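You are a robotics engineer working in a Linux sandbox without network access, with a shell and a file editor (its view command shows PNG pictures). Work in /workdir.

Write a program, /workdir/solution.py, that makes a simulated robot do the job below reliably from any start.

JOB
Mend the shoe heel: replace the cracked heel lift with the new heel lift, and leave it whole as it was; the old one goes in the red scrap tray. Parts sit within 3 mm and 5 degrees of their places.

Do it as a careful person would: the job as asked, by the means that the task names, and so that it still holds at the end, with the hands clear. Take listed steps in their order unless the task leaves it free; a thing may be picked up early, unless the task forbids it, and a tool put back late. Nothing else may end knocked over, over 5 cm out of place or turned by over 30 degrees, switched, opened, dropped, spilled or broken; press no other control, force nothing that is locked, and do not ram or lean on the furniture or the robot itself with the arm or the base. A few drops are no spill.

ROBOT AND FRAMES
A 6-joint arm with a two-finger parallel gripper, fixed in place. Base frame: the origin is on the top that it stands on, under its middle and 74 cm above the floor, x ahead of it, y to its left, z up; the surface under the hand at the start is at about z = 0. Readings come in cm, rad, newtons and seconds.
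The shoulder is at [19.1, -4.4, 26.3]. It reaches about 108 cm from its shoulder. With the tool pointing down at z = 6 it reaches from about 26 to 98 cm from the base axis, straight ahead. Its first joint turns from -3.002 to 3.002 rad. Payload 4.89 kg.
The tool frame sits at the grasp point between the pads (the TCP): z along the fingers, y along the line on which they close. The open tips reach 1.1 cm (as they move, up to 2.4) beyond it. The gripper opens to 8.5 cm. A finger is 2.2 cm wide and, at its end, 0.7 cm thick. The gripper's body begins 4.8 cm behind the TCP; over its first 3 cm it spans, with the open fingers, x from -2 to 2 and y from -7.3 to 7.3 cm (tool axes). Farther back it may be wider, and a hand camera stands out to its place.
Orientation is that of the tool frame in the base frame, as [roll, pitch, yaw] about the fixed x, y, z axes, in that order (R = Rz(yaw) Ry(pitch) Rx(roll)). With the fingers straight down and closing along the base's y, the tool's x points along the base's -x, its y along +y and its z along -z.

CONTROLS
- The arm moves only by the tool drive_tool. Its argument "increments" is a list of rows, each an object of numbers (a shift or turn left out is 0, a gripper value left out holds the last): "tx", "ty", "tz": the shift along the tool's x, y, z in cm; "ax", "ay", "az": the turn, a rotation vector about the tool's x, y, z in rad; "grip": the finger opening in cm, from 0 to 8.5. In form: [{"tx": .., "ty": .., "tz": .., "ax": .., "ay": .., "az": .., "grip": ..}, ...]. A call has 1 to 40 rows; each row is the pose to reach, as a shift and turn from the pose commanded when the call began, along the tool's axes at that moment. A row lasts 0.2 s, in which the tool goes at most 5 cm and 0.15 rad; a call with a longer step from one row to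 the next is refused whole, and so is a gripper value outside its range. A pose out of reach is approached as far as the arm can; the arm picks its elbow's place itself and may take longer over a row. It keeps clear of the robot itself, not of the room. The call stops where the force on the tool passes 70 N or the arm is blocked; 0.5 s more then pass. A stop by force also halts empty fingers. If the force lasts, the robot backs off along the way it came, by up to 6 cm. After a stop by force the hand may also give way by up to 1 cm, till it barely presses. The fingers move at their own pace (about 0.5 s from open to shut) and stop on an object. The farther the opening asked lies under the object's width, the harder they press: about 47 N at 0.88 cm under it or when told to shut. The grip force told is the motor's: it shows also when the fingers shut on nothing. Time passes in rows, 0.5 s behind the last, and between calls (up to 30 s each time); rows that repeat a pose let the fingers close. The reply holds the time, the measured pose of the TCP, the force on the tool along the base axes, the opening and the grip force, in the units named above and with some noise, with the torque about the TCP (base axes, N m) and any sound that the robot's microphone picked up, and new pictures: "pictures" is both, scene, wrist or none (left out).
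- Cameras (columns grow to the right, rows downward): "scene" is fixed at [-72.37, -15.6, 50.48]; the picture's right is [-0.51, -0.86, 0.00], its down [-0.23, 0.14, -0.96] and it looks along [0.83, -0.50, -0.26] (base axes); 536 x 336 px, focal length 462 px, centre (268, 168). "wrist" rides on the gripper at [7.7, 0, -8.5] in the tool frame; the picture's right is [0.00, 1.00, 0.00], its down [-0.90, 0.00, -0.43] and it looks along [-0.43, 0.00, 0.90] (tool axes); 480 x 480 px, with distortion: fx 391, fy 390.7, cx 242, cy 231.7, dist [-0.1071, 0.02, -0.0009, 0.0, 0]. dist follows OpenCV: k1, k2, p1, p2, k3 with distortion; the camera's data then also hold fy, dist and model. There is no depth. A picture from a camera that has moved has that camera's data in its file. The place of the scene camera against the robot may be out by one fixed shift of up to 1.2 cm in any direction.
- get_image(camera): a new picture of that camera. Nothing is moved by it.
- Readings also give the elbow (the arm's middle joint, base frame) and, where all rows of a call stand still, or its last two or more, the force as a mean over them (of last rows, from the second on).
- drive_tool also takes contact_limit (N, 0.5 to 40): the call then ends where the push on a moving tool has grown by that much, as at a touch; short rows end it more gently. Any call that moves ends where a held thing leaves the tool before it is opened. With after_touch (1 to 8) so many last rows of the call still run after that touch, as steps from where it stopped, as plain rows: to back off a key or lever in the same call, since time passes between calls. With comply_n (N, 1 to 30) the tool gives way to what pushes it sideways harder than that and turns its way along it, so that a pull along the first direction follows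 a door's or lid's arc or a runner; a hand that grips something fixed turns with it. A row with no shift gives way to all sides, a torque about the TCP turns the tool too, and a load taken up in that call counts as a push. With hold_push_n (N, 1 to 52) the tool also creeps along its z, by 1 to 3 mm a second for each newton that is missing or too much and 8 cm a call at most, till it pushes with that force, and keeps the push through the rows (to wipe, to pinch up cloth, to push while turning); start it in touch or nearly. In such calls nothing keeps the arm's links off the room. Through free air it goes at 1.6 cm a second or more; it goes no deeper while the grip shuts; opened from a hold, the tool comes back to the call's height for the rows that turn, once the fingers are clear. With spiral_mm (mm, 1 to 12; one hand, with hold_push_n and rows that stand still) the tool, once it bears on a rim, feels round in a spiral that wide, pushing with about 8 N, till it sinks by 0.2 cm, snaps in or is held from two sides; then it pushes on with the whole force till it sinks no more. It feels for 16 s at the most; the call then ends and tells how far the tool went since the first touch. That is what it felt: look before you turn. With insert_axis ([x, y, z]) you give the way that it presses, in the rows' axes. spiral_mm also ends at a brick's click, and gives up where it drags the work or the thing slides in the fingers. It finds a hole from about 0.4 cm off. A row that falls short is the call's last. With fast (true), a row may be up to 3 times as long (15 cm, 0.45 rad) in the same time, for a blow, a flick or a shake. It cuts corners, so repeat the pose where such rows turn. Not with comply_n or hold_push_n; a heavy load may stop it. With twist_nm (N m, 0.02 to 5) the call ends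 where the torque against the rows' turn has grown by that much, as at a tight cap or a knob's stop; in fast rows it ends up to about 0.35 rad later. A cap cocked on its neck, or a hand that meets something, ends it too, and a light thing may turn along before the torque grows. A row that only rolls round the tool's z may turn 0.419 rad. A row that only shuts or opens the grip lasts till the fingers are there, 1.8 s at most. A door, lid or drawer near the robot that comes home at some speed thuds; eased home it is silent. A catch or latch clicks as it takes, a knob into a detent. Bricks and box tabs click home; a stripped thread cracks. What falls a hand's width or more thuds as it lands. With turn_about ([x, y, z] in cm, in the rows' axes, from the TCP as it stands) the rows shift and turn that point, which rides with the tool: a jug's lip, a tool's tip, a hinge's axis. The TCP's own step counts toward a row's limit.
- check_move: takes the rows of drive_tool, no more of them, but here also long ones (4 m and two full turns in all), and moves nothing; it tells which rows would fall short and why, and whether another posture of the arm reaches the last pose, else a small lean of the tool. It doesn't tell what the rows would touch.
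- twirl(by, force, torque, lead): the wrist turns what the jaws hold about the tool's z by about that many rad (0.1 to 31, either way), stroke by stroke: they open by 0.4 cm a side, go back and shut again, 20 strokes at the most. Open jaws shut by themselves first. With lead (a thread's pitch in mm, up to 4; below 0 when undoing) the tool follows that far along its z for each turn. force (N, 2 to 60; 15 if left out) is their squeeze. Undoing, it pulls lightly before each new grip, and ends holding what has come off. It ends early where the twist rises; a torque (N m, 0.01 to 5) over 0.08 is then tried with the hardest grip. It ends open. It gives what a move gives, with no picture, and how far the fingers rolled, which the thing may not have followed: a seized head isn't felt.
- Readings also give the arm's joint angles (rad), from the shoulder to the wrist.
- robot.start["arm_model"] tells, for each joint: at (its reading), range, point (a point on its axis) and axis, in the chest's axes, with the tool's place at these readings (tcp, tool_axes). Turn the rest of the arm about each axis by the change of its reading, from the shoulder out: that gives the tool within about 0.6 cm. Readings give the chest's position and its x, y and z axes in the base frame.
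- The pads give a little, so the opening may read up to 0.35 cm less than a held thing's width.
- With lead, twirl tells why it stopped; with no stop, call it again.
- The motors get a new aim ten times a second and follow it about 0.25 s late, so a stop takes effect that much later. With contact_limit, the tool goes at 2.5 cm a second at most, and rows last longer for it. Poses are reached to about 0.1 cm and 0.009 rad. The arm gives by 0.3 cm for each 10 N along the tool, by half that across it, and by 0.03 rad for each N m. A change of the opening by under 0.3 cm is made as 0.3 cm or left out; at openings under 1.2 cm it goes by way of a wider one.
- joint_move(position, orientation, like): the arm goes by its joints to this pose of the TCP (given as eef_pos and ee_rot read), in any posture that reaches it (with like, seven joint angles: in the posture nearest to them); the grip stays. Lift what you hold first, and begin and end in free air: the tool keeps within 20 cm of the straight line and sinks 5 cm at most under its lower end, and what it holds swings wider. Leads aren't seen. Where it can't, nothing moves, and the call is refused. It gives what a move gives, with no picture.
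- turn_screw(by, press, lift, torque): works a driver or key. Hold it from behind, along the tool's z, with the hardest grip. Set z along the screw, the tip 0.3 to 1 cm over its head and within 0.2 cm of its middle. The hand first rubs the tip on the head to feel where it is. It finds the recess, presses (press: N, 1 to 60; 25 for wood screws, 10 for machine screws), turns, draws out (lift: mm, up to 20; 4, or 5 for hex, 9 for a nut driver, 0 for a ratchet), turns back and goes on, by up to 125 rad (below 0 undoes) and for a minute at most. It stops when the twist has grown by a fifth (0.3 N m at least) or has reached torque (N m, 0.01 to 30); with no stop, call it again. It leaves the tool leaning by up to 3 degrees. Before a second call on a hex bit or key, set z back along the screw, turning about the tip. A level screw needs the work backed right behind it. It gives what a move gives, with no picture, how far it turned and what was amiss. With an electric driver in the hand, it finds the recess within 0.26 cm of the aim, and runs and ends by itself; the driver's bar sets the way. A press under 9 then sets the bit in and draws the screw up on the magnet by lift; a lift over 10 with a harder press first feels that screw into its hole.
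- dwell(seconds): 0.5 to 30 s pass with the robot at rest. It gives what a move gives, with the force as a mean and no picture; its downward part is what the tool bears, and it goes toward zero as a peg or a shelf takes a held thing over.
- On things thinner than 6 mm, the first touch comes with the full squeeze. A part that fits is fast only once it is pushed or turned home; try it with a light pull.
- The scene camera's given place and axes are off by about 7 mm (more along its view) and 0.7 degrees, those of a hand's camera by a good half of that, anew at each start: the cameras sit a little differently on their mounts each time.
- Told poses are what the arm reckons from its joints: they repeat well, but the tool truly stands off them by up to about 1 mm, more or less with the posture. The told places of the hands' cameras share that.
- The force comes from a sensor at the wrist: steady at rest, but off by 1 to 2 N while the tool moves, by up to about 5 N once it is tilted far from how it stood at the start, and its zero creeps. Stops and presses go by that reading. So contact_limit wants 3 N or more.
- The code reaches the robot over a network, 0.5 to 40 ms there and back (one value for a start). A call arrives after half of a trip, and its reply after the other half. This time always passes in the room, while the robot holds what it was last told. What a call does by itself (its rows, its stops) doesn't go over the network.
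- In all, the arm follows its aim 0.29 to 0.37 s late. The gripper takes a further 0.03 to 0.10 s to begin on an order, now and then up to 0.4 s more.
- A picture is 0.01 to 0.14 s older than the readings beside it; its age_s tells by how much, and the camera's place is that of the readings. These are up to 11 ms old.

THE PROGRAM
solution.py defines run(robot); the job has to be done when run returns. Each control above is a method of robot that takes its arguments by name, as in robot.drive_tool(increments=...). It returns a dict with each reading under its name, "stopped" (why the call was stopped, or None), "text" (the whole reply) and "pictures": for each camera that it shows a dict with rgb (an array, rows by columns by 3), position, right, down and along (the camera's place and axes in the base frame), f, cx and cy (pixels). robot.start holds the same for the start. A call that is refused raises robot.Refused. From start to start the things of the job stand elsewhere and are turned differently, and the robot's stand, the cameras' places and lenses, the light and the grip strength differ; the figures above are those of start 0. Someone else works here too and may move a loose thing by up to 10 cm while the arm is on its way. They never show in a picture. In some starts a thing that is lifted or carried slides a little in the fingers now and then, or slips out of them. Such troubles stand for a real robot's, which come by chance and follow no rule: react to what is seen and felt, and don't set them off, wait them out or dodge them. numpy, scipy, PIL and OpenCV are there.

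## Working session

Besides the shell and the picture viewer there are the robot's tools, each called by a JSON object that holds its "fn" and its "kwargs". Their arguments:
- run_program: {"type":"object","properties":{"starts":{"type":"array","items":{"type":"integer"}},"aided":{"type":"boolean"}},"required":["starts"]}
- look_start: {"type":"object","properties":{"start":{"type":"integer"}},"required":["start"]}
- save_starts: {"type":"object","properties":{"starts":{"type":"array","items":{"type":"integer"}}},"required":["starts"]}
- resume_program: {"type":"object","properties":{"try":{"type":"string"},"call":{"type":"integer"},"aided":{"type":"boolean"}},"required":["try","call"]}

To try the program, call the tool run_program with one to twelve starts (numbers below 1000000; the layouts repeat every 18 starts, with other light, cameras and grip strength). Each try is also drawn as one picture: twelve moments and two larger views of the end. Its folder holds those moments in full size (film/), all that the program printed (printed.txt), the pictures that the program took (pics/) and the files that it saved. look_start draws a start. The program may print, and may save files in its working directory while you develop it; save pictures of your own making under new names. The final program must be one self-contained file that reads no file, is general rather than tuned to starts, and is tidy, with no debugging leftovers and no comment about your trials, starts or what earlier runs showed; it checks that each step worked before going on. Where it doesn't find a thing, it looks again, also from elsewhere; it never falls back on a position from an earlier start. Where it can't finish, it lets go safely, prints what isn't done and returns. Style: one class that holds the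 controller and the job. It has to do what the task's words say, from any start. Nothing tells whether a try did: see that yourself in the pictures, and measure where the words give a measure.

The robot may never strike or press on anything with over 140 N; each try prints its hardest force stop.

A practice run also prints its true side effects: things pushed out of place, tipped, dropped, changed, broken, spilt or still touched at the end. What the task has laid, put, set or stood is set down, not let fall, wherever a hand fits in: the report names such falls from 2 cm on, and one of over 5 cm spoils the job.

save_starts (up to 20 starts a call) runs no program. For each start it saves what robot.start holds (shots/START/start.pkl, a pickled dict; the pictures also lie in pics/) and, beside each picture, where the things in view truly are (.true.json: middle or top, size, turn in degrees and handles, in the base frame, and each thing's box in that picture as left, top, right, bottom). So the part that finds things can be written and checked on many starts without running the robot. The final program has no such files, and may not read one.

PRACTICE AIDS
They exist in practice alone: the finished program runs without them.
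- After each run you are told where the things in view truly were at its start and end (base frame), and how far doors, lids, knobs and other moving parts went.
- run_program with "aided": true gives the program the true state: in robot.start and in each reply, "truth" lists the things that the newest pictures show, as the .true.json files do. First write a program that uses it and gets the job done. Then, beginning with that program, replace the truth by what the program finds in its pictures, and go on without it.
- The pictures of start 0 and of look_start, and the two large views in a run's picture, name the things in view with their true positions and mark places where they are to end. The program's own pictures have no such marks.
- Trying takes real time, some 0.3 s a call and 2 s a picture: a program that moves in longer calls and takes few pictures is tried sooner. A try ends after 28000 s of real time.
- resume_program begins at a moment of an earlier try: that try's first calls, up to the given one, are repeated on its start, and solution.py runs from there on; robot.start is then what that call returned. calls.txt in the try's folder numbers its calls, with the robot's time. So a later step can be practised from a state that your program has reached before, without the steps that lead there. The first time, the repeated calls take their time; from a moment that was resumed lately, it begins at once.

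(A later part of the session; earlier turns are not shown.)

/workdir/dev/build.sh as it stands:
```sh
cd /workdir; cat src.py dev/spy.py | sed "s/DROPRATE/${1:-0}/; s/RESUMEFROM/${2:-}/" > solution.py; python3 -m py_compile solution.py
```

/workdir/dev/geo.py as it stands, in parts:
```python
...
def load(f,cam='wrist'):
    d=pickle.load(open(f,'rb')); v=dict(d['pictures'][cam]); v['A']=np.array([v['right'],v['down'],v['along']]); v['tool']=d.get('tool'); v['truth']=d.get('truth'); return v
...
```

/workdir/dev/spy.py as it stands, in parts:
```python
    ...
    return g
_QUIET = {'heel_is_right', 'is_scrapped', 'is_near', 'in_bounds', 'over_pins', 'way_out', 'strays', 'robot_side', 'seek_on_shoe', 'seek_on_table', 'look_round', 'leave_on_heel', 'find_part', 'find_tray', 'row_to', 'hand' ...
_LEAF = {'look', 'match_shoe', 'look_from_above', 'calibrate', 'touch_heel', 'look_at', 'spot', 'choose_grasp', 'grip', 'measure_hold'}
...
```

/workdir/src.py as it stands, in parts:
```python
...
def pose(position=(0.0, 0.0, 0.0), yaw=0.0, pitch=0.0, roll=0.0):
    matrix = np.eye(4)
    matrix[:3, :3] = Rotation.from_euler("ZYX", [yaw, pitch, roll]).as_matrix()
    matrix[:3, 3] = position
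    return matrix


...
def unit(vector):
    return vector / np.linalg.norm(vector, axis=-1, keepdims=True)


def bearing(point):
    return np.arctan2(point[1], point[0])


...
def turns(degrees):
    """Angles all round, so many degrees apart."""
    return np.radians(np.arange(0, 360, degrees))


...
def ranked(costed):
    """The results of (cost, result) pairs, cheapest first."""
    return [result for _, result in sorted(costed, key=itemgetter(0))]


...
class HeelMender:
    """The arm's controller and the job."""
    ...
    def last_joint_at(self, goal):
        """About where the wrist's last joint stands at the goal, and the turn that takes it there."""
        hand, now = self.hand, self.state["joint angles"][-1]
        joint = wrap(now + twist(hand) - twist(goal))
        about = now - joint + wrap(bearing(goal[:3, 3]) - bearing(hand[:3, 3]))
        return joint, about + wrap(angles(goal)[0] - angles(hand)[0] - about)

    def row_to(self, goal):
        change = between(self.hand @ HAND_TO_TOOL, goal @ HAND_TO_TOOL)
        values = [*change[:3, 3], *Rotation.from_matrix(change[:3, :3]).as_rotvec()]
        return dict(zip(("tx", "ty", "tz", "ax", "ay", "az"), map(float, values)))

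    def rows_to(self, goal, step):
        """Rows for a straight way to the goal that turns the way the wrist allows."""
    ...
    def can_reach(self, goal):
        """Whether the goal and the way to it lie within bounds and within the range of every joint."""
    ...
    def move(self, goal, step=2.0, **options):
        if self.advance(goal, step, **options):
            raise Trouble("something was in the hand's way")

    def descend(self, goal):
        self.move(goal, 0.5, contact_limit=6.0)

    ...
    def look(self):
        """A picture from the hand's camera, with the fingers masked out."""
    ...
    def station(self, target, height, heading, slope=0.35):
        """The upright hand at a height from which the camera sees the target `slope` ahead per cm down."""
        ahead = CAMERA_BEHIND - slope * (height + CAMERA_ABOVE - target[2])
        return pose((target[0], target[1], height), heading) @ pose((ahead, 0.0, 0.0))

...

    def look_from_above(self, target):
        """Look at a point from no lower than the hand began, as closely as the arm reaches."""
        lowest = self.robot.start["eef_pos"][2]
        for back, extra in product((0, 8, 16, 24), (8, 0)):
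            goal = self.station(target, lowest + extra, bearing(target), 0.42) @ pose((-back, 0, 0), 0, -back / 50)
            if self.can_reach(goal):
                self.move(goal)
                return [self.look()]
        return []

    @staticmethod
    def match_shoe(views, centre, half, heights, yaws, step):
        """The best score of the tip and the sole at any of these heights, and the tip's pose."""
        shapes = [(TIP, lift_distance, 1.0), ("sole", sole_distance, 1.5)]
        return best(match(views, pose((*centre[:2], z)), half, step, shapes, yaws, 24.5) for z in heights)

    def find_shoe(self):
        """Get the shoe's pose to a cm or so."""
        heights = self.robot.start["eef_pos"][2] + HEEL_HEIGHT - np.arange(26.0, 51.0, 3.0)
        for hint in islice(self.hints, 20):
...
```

{"fn": "run_program", "kwargs": {"starts": [89,90,91,92,93,94], "aided": true}}

```text
start 89: the program ran to its end; ended at 591 s after 300 calls; force stops 0; side effects: none; picture: runs/032_start89/film.png
truly, at the start (base frame, cm): new heel lift middle [77.3, -25.2, 14.5], turned 101.0 degrees; pale heel lift middle [63.6, -43.7, 27.3], turned -135.0 degrees; dark heel lift middle [63.6, -43.7, 28.3], turned -135.0 degrees; black rubber heel tip middle [63.6, -43.7, 29.3], turned -135.0 degrees; cracked heel lift middle [63.6, -43.7, 26.3], turned -135.0 degrees; heel scrap top [44.1, -48.4, 14.4], turned -135.0 degrees; red scrap tray middle [44.1, -48.4, 15.2], turned -135.0 degrees
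truly, at the end (base frame, cm): 
Setback: the rubber heel tip left the fingers.
Setback: the pale heel lift left the fingers.
Setback: the cracked heel lift left the fingers.
Setback: the cracked heel lift could not be gripped where it lay.
The heel is mended and the cracked lift lies in the scrap tray.

start 90: the program ran to its end; ended at 86 s after 1500 calls; force stops 0; side effects: none; picture: runs/032_start90/film.png
truly, at the start (base frame, cm): new heel lift middle [23.6, -54.1, 0.5], turned 148.0 degrees; pale heel lift middle [30.9, -60.9, 13.3], turned -90.0 degrees; dark heel lift middle [30.9, -60.9, 14.3], turned -90.0 degrees; black rubber heel tip middle [30.9, -60.9, 15.3], turned -90.0 degrees; cracked heel lift middle [30.9, -60.9, 12.3], turned -90.0 degrees; heel scrap top [20.4, -78.0, 0.4], turned -90.0 degrees
truly, at the end (base frame, cm): new heel lift middle [23.6, -54.1, 0.5], turned 148.0 degrees; pale heel lift middle [30.9, -60.9, 13.3], turned -90.0 degrees; dark heel lift middle [30.9, -60.9, 14.3], turned -90.0 degrees; black rubber heel tip middle [30.9, -60.9, 15.3], turned -90.0 degrees; cracked heel lift middle [30.9, -60.9, 12.3], turned -90.0 degrees; heel scrap top [20.4, -78.0, 0.4], turned -90.0 degrees
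Setback: the shoe was not found.
Setback: the shoe was not found.
Setback: the shoe was not found.
Setback: the shoe was not found.
Setback: the shoe was not found.
Setback: the shoe was not found.
Setback: the shoe was not found.
Setback: the shoe was not found.
Setback: the shoe was not found.
Setback: the shoe was not found.
Setback: the shoe was not found.
Setback: the shoe was not found.
Setback: the shoe was not found.
Setback: the shoe was not found.
Setback: the shoe was not found.
Setback: the shoe was not found.
Setback: the shoe was not found.
Setback: the shoe was not found.
Setback: the shoe was not found.
Setback: the shoe was not found.
Not done: putting the cracked heel lift in the scrap tray.
Not done: building the heel on the new heel lift.
Not done: pressing the rubber heel tip home and checking the heel.

start 91: the program ran to its end; ended at 504 s after 269 calls; force stops 0; side effects: none; picture: runs/032_start91/film.png
truly, at the start (base frame, cm): new heel lift middle [80.1, -30.2, 14.5], turned -119.0 degrees; pale heel lift middle [70.7, -43.7, 27.3], turned -135.0 degrees; dark heel lift middle [70.7, -43.7, 28.3], turned -135.0 degrees; black rubber heel tip middle [70.7, -43.7, 29.3], turned -135.0 degrees; cracked heel lift middle [70.7, -43.7, 26.3], turned -135.0 degrees; heel scrap top [51.2, -48.4, 14.4], turned -135.0 degrees
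truly, at the end (base frame, cm): new heel lift middle [70.7, -43.7, 26.3], turned -135.0 degrees; pale heel lift middle [70.8, -43.7, 27.3], turned -135.0 degrees; dark heel lift middle [70.7, -43.7, 28.3], turned -135.0 degrees; black rubber heel tip middle [70.7, -43.7, 29.3], turned -135.0 degrees; cracked heel lift middle [51.1, -48.5, 14.9], turned -45.0 degrees; heel scrap top [51.2, -48.4, 14.4], turned -135.0 degrees; red scrap tray middle [51.2, -48.4, 15.2], turned -135.0 degrees; leaflet middle [77.7, -63.4, 27.3], turned -133.0 degrees
Setback: the dark heel lift left the fingers.
Setback: the pale heel lift left the fingers.
Setback: the cracked heel lift left the fingers.
The heel is mended and the cracked lift lies in the scrap tray.

start 92: the program ran to its end; ended at 927 s after 562 calls; force stops 0; side effects: none; picture: runs/032_start92/film.png
truly, at the start (base frame, cm): new heel lift middle [46.1, -35.2, 0.5], turned 81.0 degrees; pale heel lift middle [64.9, -28.3, 13.3], turned -45.0 degrees; dark heel lift middle [64.9, -28.3, 14.3], turned -45.0 degrees; black rubber heel tip middle [64.9, -28.3, 15.3], turned -45.0 degrees; cracked heel lift middle [64.9, -28.3, 12.3], turned -45.0 degrees; heel scrap top [69.6, -47.8, 0.4], turned -45.0 degrees
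truly, at the end (base frame, cm): new heel lift middle [65.0, -28.3, 12.3], turned -45.0 degrees; pale heel lift middle [65.0, -28.3, 13.3], turned -45.0 degrees; dark heel lift middle [64.9, -28.3, 14.3], turned -45.0 degrees; black rubber heel tip middle [64.9, -28.3, 15.3], turned -45.0 degrees; cracked heel lift middle [69.5, -48.0, 0.9], turned 45.0 degrees; heel scrap top [69.6, -47.8, 0.4], turned -45.0 degrees; red scrap tray middle [69.6, -47.8, 1.2], turned -45.0 degrees; leaflet middle [78.1, -8.6, 13.3], turned -40.0 degrees; sole oil bottle middle [118.0, -46.0, 8.5], turned -42.0 degrees
Setback: the rubber heel tip left the fingers.
Setback: the dark heel lift left the fingers.
Setback: the rubber heel tip is not where it was.
The heel is mended and the cracked lift lies in the scrap tray.

start 93: the program ran to its end; ended at 795 s after 430 calls; force stops 0; side effects: none; picture: runs/032_start93/film.png
truly, at the start (base frame, cm): new heel lift middle [19.9, -46.0, 0.5], turned -168.0 degrees; pale heel lift middle [30.9, -60.9, 13.3], turned -90.0 degrees; dark heel lift middle [30.9, -60.9, 14.3], turned -90.0 degrees; black rubber heel tip middle [30.9, -60.9, 15.3], turned -90.0 degrees; cracked heel lift middle [30.9, -60.9, 12.3], turned -90.0 degrees; heel scrap top [20.4, -78.0, 0.4], turned -90.0 degrees; red scrap tray middle [20.4, -78.0, 1.2], turned -90.0 degrees; leaflet middle [53.9, -64.8, 13.3], turned -89.0 degrees
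truly, at the end (base frame, cm): black rubber heel tip middle [30.9, -60.9, 15.3], turned -90.0 degrees; cracked heel lift middle [20.4, -77.9, 0.9], turned 0.0 degrees; heel scrap top [20.4, -78.0, 0.4], turned -90.0 degrees; red scrap tray middle [20.4, -78.0, 1.2], turned -90.0 degrees; leaflet middle [53.9, -64.8, 13.3], turned -89.0 degrees
Setback: the dark heel lift left the fingers.
Setback: the cracked heel lift left the fingers.
Setback: the new heel lift left the fingers.
Setback: the new heel lift could not be gripped where it lay.
Setback: the pale heel lift left the fingers.
Setback: the dark heel lift left the fingers.
Setback: the rubber heel tip left the fingers.
The heel is mended and the cracked lift lies in the scrap tray.

start 94: the program ran to its end; ended at 654 s after 369 calls; force stops 0; side effects: none; picture: runs/032_start94/film.png
truly, at the start (base frame, cm): new heel lift middle [49.4, -22.2, 0.5], turned -117.0 degrees; pale heel lift middle [57.9, -28.3, 13.3], turned -45.0 degrees; dark heel lift middle [57.9, -28.3, 14.3], turned -45.0 degrees; black rubber heel tip middle [57.9, -28.3, 15.3], turned -45.0 degrees; cracked heel lift middle [57.9, -28.3, 12.3], turned -45.0 degrees; heel scrap top [62.5, -47.8, 0.4], turned -45.0 degrees
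truly, at the end (base frame, cm): pale heel lift middle [57.8, -28.3, 13.3], turned -45.0 degrees; dark heel lift middle [57.9, -28.3, 14.3], turned -45.0 degrees; cracked heel lift middle [62.2, -48.2, 0.9], turned 15.0 degrees; heel scrap top [62.5, -47.8, 0.4], turned -45.0 degrees; red scrap tray middle [62.5, -47.8, 1.2], turned -45.0 degrees; heel cement jar middle [108.8, -35.4, 5.0], turned -65.0 degrees; leaflet middle [72.0, -10.5, 13.3], turned -47.0 degrees
Setback: the dark heel lift left the fingers.
Setback: the cracked heel lift left the fingers.
Setback: the new heel lift left the fingers.
The heel is mended and the cracked lift lies in the scrap tray.
```

```bash
cd /workdir && head -50 runs/032_start90/log.txt | cut -c1-210; grep -c . runs/032_start90/log.txt; ls runs/032_start90/ | head -20; ls runs/032_start90/pics | head
```

```text
  0     0 survey()
  1     1  find_shoe()
  2     1   check  row 1 (row 1: the arm would meet the robot's body; short by 48.0 cm and 
  3     1   check  row 1 (row 1: the arm would meet the robot's body; short by 46.9 cm and 
  4     1   check  row 1 (row 1: the arm would meet the robot's body; short by 50.1 cm and 
  5     1   check  row 1 (row 1: the arm would meet the robot's body; short by 48.4 cm and 
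  5     1   look_from_above([ 20.59 -60.4   14.94]) -> () 
  6     1   check  row 1 (row 1: the arm would meet the robot's body; short by 52.7 cm and 
  7     1   check  row 1 (row 1: the arm would meet the robot's body; short by 52.3 cm and 
  8     1   check  row 1 (row 1: the arm would meet the robot's body; short by 53.1 cm and 
  9     1   check  row 1 (row 1: the arm would meet the robot's body; short by 52.2 cm and 
 10     1   check  row 1 (row 1: the arm would meet the robot's body; short by 54.6 cm and 
 11     1   check  row 1 (row 1: the arm would meet the robot's body; short by 53.2 cm and 
 11     1   look_from_above([ 29.28 -65.41   9.94]) -> () 
 12     1   check  row 1 (row 1: the arm would meet the robot's body; short by 44.0 cm and 
 13     1   check  row 1 (row 1: the arm would meet the robot's body; short by 41.9 cm and 
 14     1   check  row 1 (row 1: the arm would meet the robot's body; short by 48.0 cm and 
 15     1   check  row 1 (row 1: the arm would meet the robot's body; short by 45.5 cm and 
 15     1   look_from_above([ 11.9  -55.39  19.94]) -> () 
 16     1   check  row 1 (row 1: the arm would meet the robot's body; short by 46.1 cm and 
 16     1   look_from_above([  4.71 -44.24  14.94]) -> () 
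 17     1   check  row 1 (row 1: the arm would meet the robot's body; short by 51.2 cm and 
 18     1   check  row 1 (row 1: the arm would meet the robot's body; short by 48.6 cm and 
 18     1   look_from_above([ 11.45 -47.26   9.94]) -> () 
 19     1   check  row 1 (row 1: the arm would meet the robot's body; short by 43.6 cm and 
 19     1   look_from_above([ -2.02 -41.22  19.94]) -> () 
 20     1   check  row 1 (row 1: the arm would meet the robot's body; short by 19.7 cm and 
 21     1   check  row 1 (row 1: the arm would meet the robot's body; short by 14.8 cm and 
 22     1   check  row 1 (row 1: the arm would meet the robot's body; short by 27.2 cm and 
 23     1   check  row 1 (row 1: the arm would meet the robot's body; short by 22.8 cm and 
 24     1   check  row 1 (row 1: the arm would meet the robot's body; short by 35.1 cm and 
 25     1   check  row 1 (row 1: the arm would meet the robot's body; short by 30.8 cm and 
 25     1   look_from_above([-21.86 -66.5   14.94]) -> () 
 26     1   check  row 1 (row 1: the arm would meet the robot's body; short by 38.8 cm and 
 27     1   check  row 1 (row 1: the arm would meet the robot's body; short by 34.8 cm and 
 27     1   look_from_above([-15.61 -47.5   14.94]) -> () 
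 28     1   check  row 1 (row 1: the arm would meet the robot's body; short by 33.4 cm and 
 29     1   check  row 1 (row 1: the arm would meet the robot's body; short by 31.3 cm and 
 30     1   check  row 1 (row 1: the arm would meet the robot's body; short by 37.0 cm and 
 31     1   check  row 1 (row 1: the arm would meet the robot's body; short by 34.5 cm and 
 32     1   check  row 1 (row 1: the arm would meet the robot's body; short by 42.0 cm and 
 33     1   check  row 1 (row 1: the arm would meet the robot's body; short by 39.0 cm and 
 33     1   look_from_above([-46.03 -52.74  14.94]) -> () 
 34     1   check  row 1 (row 1: the arm would meet the robot's body; short by 44.6 cm and 
 35     1   check  row 1 (row 1: the arm would meet the robot's body; short by 41.5 cm and 
 35     1   look_from_above([-32.88 -37.67  14.94]) -> () 
 36     1   check  row 1 (row 1: the arm would meet the robot's body; short by 33.3 cm and 
 37     1   check  row 1 (row 1: the arm would meet the robot's body; short by 31.3 cm and 
 38     1   check  row 1 (row 1: the arm would meet the robot's body; short by 37.0 cm and 
 39     1   check  row 1 (row 1: the arm would meet the robot's body; short by 34.3 cm and 
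1961
calls.txt
film
film.png
log.txt
pics
printed.txt
solution.py
start.pkl
000_scene.json
000_scene.png
000_wrist.json
000_wrist.png
```

View /workdir/runs/032_start90/film.png

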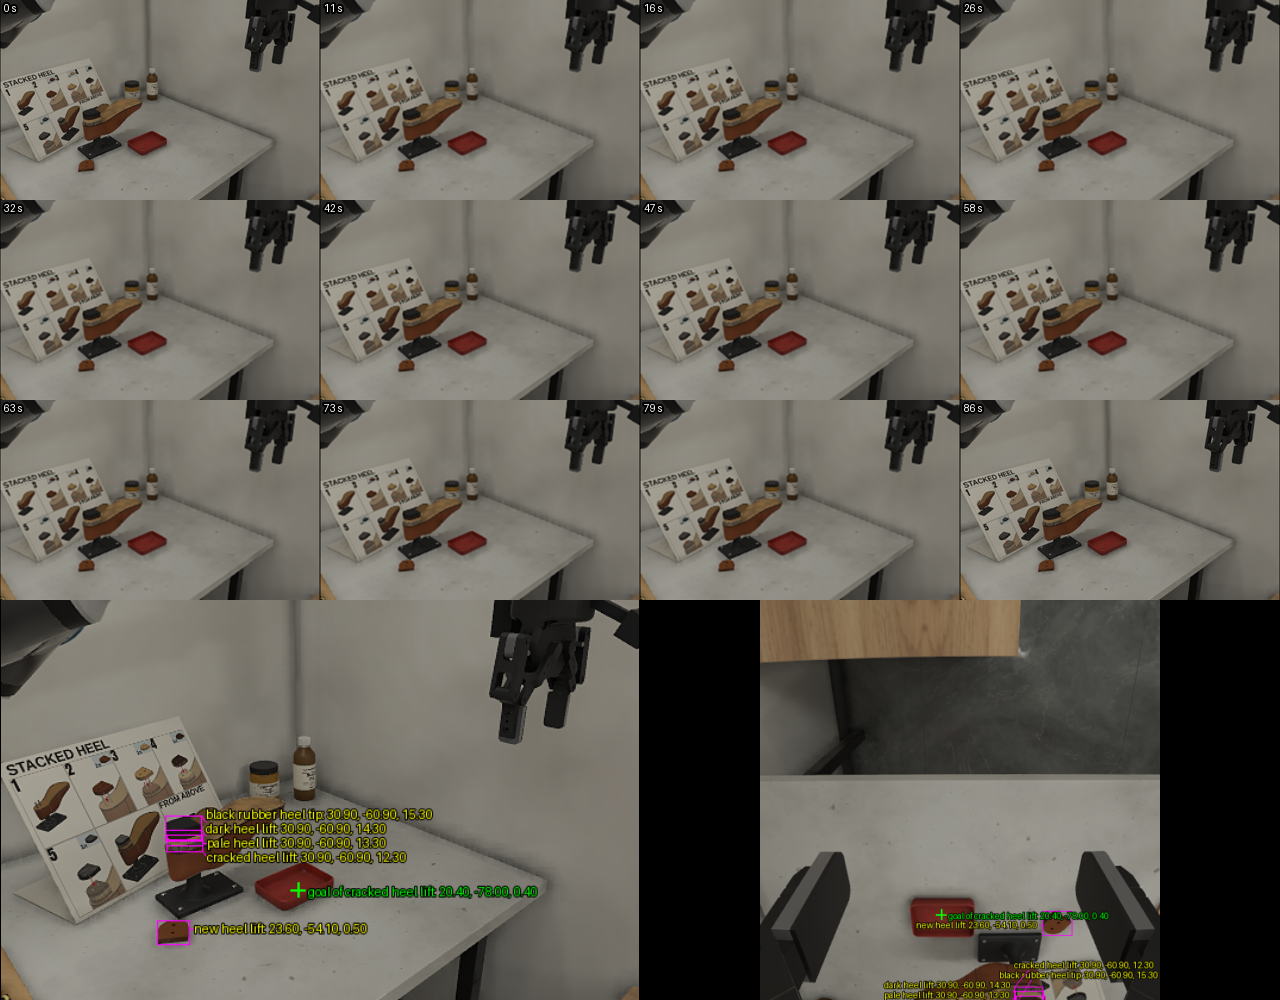

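```bash
cd /workdir && python3 - <<'E'
import pickle,glob,numpy as np
for f in sorted(glob.glob('runs/*/start.pkl')):
    s=pickle.load(open(f,'rb'))
    n=int(f.split('start')[1].split('/')[0])
    if s.get('time_s',0)==0 and (n%18==0 or abs(s['joint angles'][-1])>2.2 or abs(s['joint angles'][5]-1.571)>0.05): print(f[5:16],s['eef_pos'],s['ee_rot'],s['joint angles'])
E
sed -n 1,6p runs/032_start90/calls.txt | cut -c1-300; python3 - <<'E'
import pickle,glob,numpy as np
J=[]
for f in sorted(glob.glob('/workdir/runs/*/start.pkl')+glob.glob('/workdir/shots/*/start.pkl')):
    s=pickle.load(open(f,'rb'))
    if s.get('time_s',0)==0: J.append([*s['joint angles'],*s['eef_pos'],*s['ee_rot']])
J=np.array(J); print(len(J)); print(J.min(0).round(2)); print(J.max(0).round(2)); print(np.unique(np.round(J[:,6],1),return_counts=True))
s=pickle.load(open('/workdir/runs/032_start90/start.pkl','rb')); print(s['arm_model'])
E
```

```text
009_start0/ [0.68, -57.76, 35.84] [3.141, 0.0, -3.141] [-1.895, 0.19, 0.0, 1.585, 1.777, 1.571, -1.895]
010_start0/ [0.68, -57.76, 35.84] [3.141, 0.0, -3.141] [-1.895, 0.19, 0.0, 1.585, 1.777, 1.571, -1.895]
011_start0/ [0.68, -57.76, 35.84] [3.141, 0.0, -3.141] [-1.895, 0.19, 0.0, 1.585, 1.777, 1.571, -1.895]
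012_start0/ [0.68, -57.76, 35.84] [3.141, 0.0, -3.141] [-1.895, 0.19, 0.0, 1.585, 1.777, 1.571, -1.895]
016_start18 [18.7, -58.4, 42.62] [-3.14, -0.002, 3.141] [-1.583, 0.215, 0.0, 1.382, 1.597, 1.573, -1.581]
017_start36 [-3.83, -53.91, 36.13] [-3.141, 0.0, 3.142] [-1.998, 0.113, 0.0, 1.669, 1.78, 1.571, -1.998]
022_start54 [47.37, -33.06, 38.41] [-3.141, 0.0, -3.142] [-0.93, 0.059, 0.0, 1.669, 1.728, 1.571, -0.93]
029_start72 [45.76, -33.3, 32.67] [3.142, 0.0, 3.141] [-0.958, 0.065, 0.0, 1.813, 1.878, 1.571, -0.958]
032_start90 [-24.23, -73.71, 41.94] [-3.142, 0.0, 3.142] [-2.129, 0.808, 0.0, 0.49, 1.3, 1.571, -2.129]
1 1.3 s drive_tool
2 1.4 s check_move
3 1.4 s check_move
4 1.5 s check_move
5 1.5 s check_move
6 1.5 s check_move
122
[ -2.13  -0.32   0.     0.49   1.22   1.57  -2.13 -24.23 -76.36  32.67
  -3.14  -0.    -3.14]
[ 0.71  0.81  0.    2.09  1.88  1.57  0.71 57.8  37.82 57.25  3.14  0.
  3.14]
(array([-2.1, -2. , -1.9, -1.8, -1.7, -1.6, -1.5, -1.4, -1.3, -1.2, -1.1,
       -1. , -0.9, -0.8, -0.7, -0.6, -0.5, -0.4, -0.3, -0.2, -0.1,  0. ,
        0.5,  0.6,  0.7]), array([ 1,  3,  6,  2,  1,  5,  5,  1, 11, 12,  6,  6,  3,  6,  8, 12,  4,
        6,  3,  6,  7,  2,  1,  3,  2]))
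{'at': [-2.12878, 0.80879, 0.0, 0.49079, 1.3001, 1.57062, -2.1286], 'range': [[-2.96706, 2.96706], [-1.65806, 1.95477], [0.0, 0.0], [0.03491, 2.86234], [-1.15192, 4.76475], [-2.96706, 2.96706], [-3.05433, 3.05433]], 'point': [[6.0, 0.0, 0.0], [17.71, -7.31, 0.0], [17.71, -7.31, 0.0], [-9.69, -26.45, 29.34], [-29.68, -58.49, 39.84], [-18.91, -65.22, 39.84], [-24.21, -73.71, 29.85]], 'axis': [[0.0, 0.0, 1.0], [0.8483, -0.5295, 0.0], [0.0, 0.0, 0.0], [0.8483, -0.5295, 0.0], [-0.8483, 0.5295, 0.0], [0.5295, 0.8483, -0.0005], [-0.0001, -0.0005, -1.0]], 'slides': [False, False, False, False, False, False, False], 'tcp': [-24.21, -73.71, 15.64], 'tool_axes': [[-1.0, 0.0003, 0.0001], [0.0003, 1.0, -0.0005], [-0.0001, -0.0005, -1.0]]}
```

```bash
cd /workdir && cp src.py dev/src_v7.py && (sed '/^def run(robot):/,$d' src.py; cat <<'E'
def run(robot):
    j = HeelMender(robot)
    out = open('probe.txt', 'w')
    def chk(tag, goal):
        t = robot.check_move(increments=[j.row_to(goal)])['text'].replace('\n', ' ')
        print(tag, '|', t[:420], file=out, flush=True)
    h = j.hand
    print(j.state['text'], file=out)
    r = unit(h[:3, 3] * (1, 1, 0)); tg = np.cross((0, 0, 1), r)
    for tag, d in (('up', (0, 0, 3)), ('down', (0, 0, -3)), ('in', -3 * r), ('out', 3 * r), ('left', 3 * tg), ('right', -3 * tg), ('left20', 20 * tg), ('in20', -20 * r)):
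        chk(tag, pose(d) @ h)
    for a in (0.3, -0.3, 1.5, 2.1):
        chk('yaw%.1f' % a, h @ pose(yaw=a))
    g = j.station(np.array([29.28, -65.41, 9.94]), h[2, 3], bearing([29.28, -65.41]), 0.42)
    print(g.round(2), j.last_joint_at(g), file=out)
    chk('station', g)
    chk('unturned', g @ pose(yaw=j.last_joint_at(g)[0] - j.state['joint angles'][-1]))
    t = robot.check_move(increments=j.rows_to(g, 2.0))['text']; print('rows', t[:400], file=out, flush=True)
E
) > solution.py
```

```text
(no output)
```

{"fn": "resume_program", "kwargs": {"try": "032_start90", "call": 1, "aided": true}}

```text
start 90: the program ran to its end; ended at 2 s after 15 calls; force stops 0; side effects: none; picture: runs/033_start90/film.png
truly, at the start (base frame, cm): new heel lift middle [23.6, -54.1, 0.5], turned 148.0 degrees; pale heel lift middle [30.9, -60.9, 13.3], turned -90.0 degrees; dark heel lift middle [30.9, -60.9, 14.3], turned -90.0 degrees; black rubber heel tip middle [30.9, -60.9, 15.3], turned -90.0 degrees; cracked heel lift middle [30.9, -60.9, 12.3], turned -90.0 degrees; heel scrap top [20.4, -78.0, 0.4], turned -90.0 degrees
truly, at the end (base frame, cm): new heel lift middle [23.6, -54.1, 0.5], turned 148.0 degrees; pale heel lift middle [30.9, -60.9, 13.3], turned -90.0 degrees; dark heel lift middle [30.9, -60.9, 14.3], turned -90.0 degrees; black rubber heel tip middle [30.9, -60.9, 15.3], turned -90.0 degrees; cracked heel lift middle [30.9, -60.9, 12.3], turned -90.0 degrees; heel scrap top [20.4, -78.0, 0.4], turned -90.0 degrees
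```

```bash
cd /workdir && cat runs/033_start90/probe.txt | grep -v "^truth" | cut -c1-440
```

```text
time_s: 1.3
eef_pos: [-24.22, -73.71, 41.94]
ee_rot: [-3.142, 0.0, 3.142]
wrist_force: [-0.1, 0.1, 0.0]
mean force: [-0.01, 0.08, 0.03]
moment: [0.0, -0.02, 0.0]
gripper_width: 8.52
grasp_force: 0.1
joint angles: [-2.129, 0.808, 0.0, 0.49, 1.3, 1.571, -2.129]
elbow: [-9.71, -26.5, 55.62]
joints allow a turn about the tool's z of: [5.061, -0.873]
chest position: [-0.01, 0.0, 26.3]
chest axes: [[1.0, 0.0, 0.0], [0.0, 1.0, 0.0], [0.0, 0.0, 1.0]]
up | every row is in reach
down | would fall short: row 1 (row 1: the arm would meet the robot's body; short by 2.5 cm and 0.0 rad; no clear posture reaches the last pose from here; it does with the tool turned by [0.0, 0.524, 0.0] rad about the base axes)
in | would fall short: row 1 (row 1: the arm would meet the robot's body; short by 2.9 cm and 0.0 rad; no clear posture reaches the last pose from here)
out | every row is in reach
left | every row is in reach
right | would fall short: row 1 (row 1: the arm would meet the robot's body; short by 1.4 cm and 0.0 rad; no clear posture reaches the last pose from here)
left20 | every row is in reach
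in20 | would fall short: row 1 (row 1: the arm would meet the robot's body; short by 19.9 cm and 0.0 rad; no clear posture reaches the last pose from here; it does with the tool turned by [-0.367, -0.367, 0.0] rad about the base axes)
yaw0.3 | every row is in reach
yaw-0.3 | every row is in reach
yaw1.5 | would fall short: row 1 (row 1: joint 6 at its end (1 is at the shoulder); short by 0.2 cm and 0.576 rad; another posture of the arm reaches the last pose)
yaw2.1 | would fall short: row 1 (row 1: joint 6 at its end (1 is at the shoulder); short by 0.2 cm and 1.169 rad; another posture of the arm reaches the last pose)
[[  0.41   0.91   0.    25.48]
 [ -0.91   0.41   0.   -56.91]
 [  0.     0.     1.    41.94]
 [  0.     0.     0.     1.  ]] (np.float64(-0.24036507772587967), np.float64(-1.1503157435721132))
station | would fall short: row 1 (row 1: the arm would meet the robot's body; short by 52.3 cm and 1.152 rad; another posture of the arm reaches the last pose)
unturned | would fall short: row 1 (row 1: the arm would meet the robot's body; short by 52.3 cm and 0.733 rad; another posture of the arm reaches the last pose)
rows would fall short: row 1, 2, 3, 4, 5, 6, 7, 8, 9, 10, 11, 12, 13, 14, 15, 16, 17, 18, 19, 20, 21, 22, 23, 24, 25, 26, 27 (row 1: the arm would meet the robot's body; short by 1.7 cm and 0.035 rad; another posture of the arm reaches the last pose)
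```

```bash
cd /workdir && cat runs/032_start90/pics/000_scene.json | tr -d ' \n' | cut -c1-200; echo; (sed '/^def run(robot):/,$d' src.py; cat <<'E'
def run(robot):
    j = HeelMender(robot)
    out = open('probe.txt', 'w')
    h = j.hand
    for z in (42, 52):
        print('z', z, 'x from -48 by 8', file=out)
        for y in range(-32, -90, -8):
            line = ''
            for x in range(-48, 33, 8):
                g = h.copy(); g[:3, 3] = (x, y, z)
                t = robot.check_move(increments=[j.row_to(g)])['text']
                line += ' .' if 'every row' in t else ' #' if 'no clear posture' in t else ' o' if 'another posture' in t else ' ?'
            print('%4d' % y, line, file=out, flush=True)
E
) > solution.py
```

```text
{"position":[-49.93,-19.72,55.51],"right":[-0.6676,-0.7445,0.0],"down":[-0.2787,0.2499,-0.9273],"along":[0.6904,-0.6191,-0.3743],"f":461.6,"cx":268.0,"cy":168.0,"age_s":0.052}
```

{"fn": "resume_program", "kwargs": {"try": "032_start90", "call": 1, "aided": true}}

```text
start 90: the program ran to its end; ended at 8 s after 176 calls; force stops 0; side effects: none; picture: runs/034_start90/film.png
truly, at the start (base frame, cm): new heel lift middle [23.6, -54.1, 0.5], turned 148.0 degrees; pale heel lift middle [30.9, -60.9, 13.3], turned -90.0 degrees; dark heel lift middle [30.9, -60.9, 14.3], turned -90.0 degrees; black rubber heel tip middle [30.9, -60.9, 15.3], turned -90.0 degrees; cracked heel lift middle [30.9, -60.9, 12.3], turned -90.0 degrees; heel scrap top [20.4, -78.0, 0.4], turned -90.0 degrees
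truly, at the end (base frame, cm): new heel lift middle [23.6, -54.1, 0.5], turned 148.0 degrees; pale heel lift middle [30.9, -60.9, 13.3], turned -90.0 degrees; dark heel lift middle [30.9, -60.9, 14.3], turned -90.0 degrees; black rubber heel tip middle [30.9, -60.9, 15.3], turned -90.0 degrees; cracked heel lift middle [30.9, -60.9, 12.3], turned -90.0 degrees; heel scrap top [20.4, -78.0, 0.4], turned -90.0 degrees
```

```bash
cd /workdir && cat runs/034_start90/probe.txt
```

```text
z 42 x from -48 by 8
 -32  o o o o # # # # o o o
 -40  # o o # # # # # o o o
 -48  # # o # # # o o o o o
 -56  # # # # # # o o o o o
 -64  # # # # # # o o o o o
 -72  # # . # # o o o o o o
 -80  # # # # # . . . . . #
 -88  # # # # # # # # # # #
z 52 x from -48 by 8
 -32  # o o o # # # # o o o
 -40  # # o # # # # o o o o
 -48  # # # # # # o o o o o
 -56  # # # # # # o o o o o
 -64  # # # # # # o o o o o
 -72  # # # # . o o o o o #
 -80  # # # # # # # # # # #
 -88  # # # # # # # # # # #
```

```bash
cd /workdir && python3 - <<'E'
s=open('src.py').read()
a=s.index('    def look_from_above(self, target):'); b=s.index('    @staticmethod\n    def match_shoe')
s=s[:a]+'''    def look_from_above(self, target):
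        """Look at a point from no lower than the hand began, as closely as the arm reaches.

        Where every straight way is barred, the hand first goes round by short steps.
        """
        lowest, middle = self.robot.start["eef_pos"][2], 60 * unit(target[:2])
        goals = [self.station(target, lowest + extra, bearing(target), 0.42) @ pose((-back, 0, 0), 0, -back / 50)
                 for back, extra in product((0, 8, 16, 24), (8, 0))]
        for _ in range(4):
            if self.move_to_any(goals):
                return [self.look()]
            steps = [pose((12 * np.cos(turn), 12 * np.sin(turn), 0.0)) @ self.hand for turn in turns(15)]
            self.move_to_any(ranked((np.linalg.norm(step[:2, 3] - middle), step) for step in steps))
        return []

'''+s[b:]
def rep(a,b,n=1):
    global s
    assert s.count(a)==n,(a,s.count(a))
    s=s.replace(a,b)
rep('''    def descend(self, goal):
''','''    def move_to_any(self, goals):
        """Go straight to the first goal that is in reach; tells whether one was."""
        goal = next(filter(self.can_reach, goals), None)
        if goal is not None:
            self.move(goal)
        return goal is not None

    def descend(self, goal):
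''')
rep('''            if self.can_reach(goal):
                self.move(goal)
                views.append(self.look())
''','''            if self.move_to_any([goal]):
                views.append(self.look())
''')
open('src.py','w').write(s)
p=open('dev/spy.py').read()
p=p.replace("_QUIET = {","_QUIET = {'move_to_any', ")
open('dev/spy.py','w').write(p)
E
awk 'length>120' src.py; sh dev/build.sh 0; python3 - <<'E'
import pickle,glob,numpy as np,json
print(sorted(int(f.split('/')[-2]) for f in glob.glob('/workdir/shots/*/start.pkl')))
E
```

```text
[0, 1, 2, 3, 4, 5, 6, 7, 8, 9, 10, 11, 12, 13, 14, 15, 16, 17]
```

{"fn": "run_program", "kwargs": {"starts": [90], "aided": true}}

```text
start 90: the program ran to its end; ended at 468 s after 243 calls; force stops 0; side effects: none; picture: runs/035_start90/film.png
truly, at the start (base frame, cm): new heel lift middle [23.6, -54.1, 0.5], turned 148.0 degrees; pale heel lift middle [30.9, -60.9, 13.3], turned -90.0 degrees; dark heel lift middle [30.9, -60.9, 14.3], turned -90.0 degrees; black rubber heel tip middle [30.9, -60.9, 15.3], turned -90.0 degrees; cracked heel lift middle [30.9, -60.9, 12.3], turned -90.0 degrees; heel scrap top [20.4, -78.0, 0.4], turned -90.0 degrees
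truly, at the end (base frame, cm): new heel lift middle [30.8, -61.0, 12.3], turned -90.0 degrees; pale heel lift middle [30.8, -60.9, 13.3], turned -90.0 degrees; dark heel lift middle [30.9, -61.0, 14.3], turned -90.0 degrees; black rubber heel tip middle [30.9, -60.9, 15.3], turned -90.0 degrees; cracked heel lift middle [20.3, -78.0, 0.9], turned 0.0 degrees; heel scrap top [20.4, -78.0, 0.4], turned -90.0 degrees; red scrap tray middle [20.4, -78.0, 1.2], turned -90.0 degrees; leaflet middle [51.5, -60.3, 13.3], turned -74.0 degrees
The heel is mended and the cracked lift lies in the scrap tray.
```

```bash
cd /workdir && grep -v " check " runs/035_start90/log.txt | head -12 | cut -c1-150
```

```text
  0     0 survey()
  1     1  find_shoe()
 14    10      TRUTH new heel lift B[23.60 -54.10 1.00|148.0 0.0 0.0] tilt 0
 14    10      TRUTH pale heel lift B[30.90 -60.90 13.80|-90.0 0.0 0.0] tilt 0
 14    10      TRUTH dark heel lift B[30.90 -60.90 14.80|-90.0 0.0 0.0] tilt 0
 14    10      TRUTH black rubber heel tip B[30.90 -60.90 15.80|-90.0 0.0 0.0] tilt 0
 14    10      TRUTH cracked heel lift B[30.90 -60.90 12.80|-90.0 0.0 0.0] tilt 0
 14    10   look_from_above([ 20.59 -60.4   14.94]) -> (view14) 
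 14    10   match_shoe((view14), [ 20.59 -60.4   14.94], 30, arr(9,), arr(45,), 0.70) -> (0.80, B[30.39 -60.40 16.74|-88.0 0.0 0.0]) 
 17    13   look_from_above([ 30.67 -68.4   16.74]) -> (view17) 
 17    13   match_shoe((view14, view17), [ 30.39 -60.4   16.74], 10, arr(15,), arr(13,), 0.40) -> (0.84, B[30.79 -60.80 15.74|-90.0 0.0 0.0]) 
 17    13  shoe [ 3.079e+01 -6.080e+01 -6.000e-02] -90.0
```

{"fn": "save_starts", "kwargs": {"starts": [1000,1001,1002,1003,1004,1005,1006,1007,1008,1009,1010,1011,1012,1013,1014,1015,1016,1017,1018,1019]}}

```text
shots/1000: start.pkl, pics/000_scene.true.json, pics/000_wrist.true.json
shots/1001: start.pkl, pics/000_scene.true.json, pics/000_wrist.true.json
shots/1002: start.pkl, pics/000_scene.true.json, pics/000_wrist.true.json
shots/1003: start.pkl, pics/000_scene.true.json, pics/000_wrist.true.json
shots/1004: start.pkl, pics/000_scene.true.json, pics/000_wrist.true.json
shots/1005: start.pkl, pics/000_scene.true.json, pics/000_wrist.true.json
shots/1006: start.pkl, pics/000_scene.true.json, pics/000_wrist.true.json
shots/1007: start.pkl, pics/000_scene.true.json, pics/000_wrist.true.json
shots/1008: start.pkl, pics/000_scene.true.json, pics/000_wrist.true.json
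shots/1009: start.pkl, pics/000_scene.true.json, pics/000_wrist.true.json
shots/1010: start.pkl, pics/000_scene.true.json, pics/000_wrist.true.json
shots/1011: start.pkl, pics/000_scene.true.json, pics/000_wrist.true.json
shots/1012: start.pkl, pics/000_scene.true.json, pics/000_wrist.true.json
shots/1013: start.pkl, pics/000_scene.true.json, pics/000_wrist.true.json
shots/1014: start.pkl, pics/000_scene.true.json, pics/000_wrist.true.json
shots/1015: start.pkl, pics/000_scene.true.json, pics/000_wrist.true.json
shots/1016: start.pkl, pics/000_scene.true.json, pics/000_wrist.true.json
shots/1017: start.pkl, pics/000_scene.true.json, pics/000_wrist.true.json
shots/1018: start.pkl, pics/000_scene.true.json, pics/000_wrist.true.json
shots/1019: start.pkl, pics/000_scene.true.json, pics/000_wrist.true.json
```

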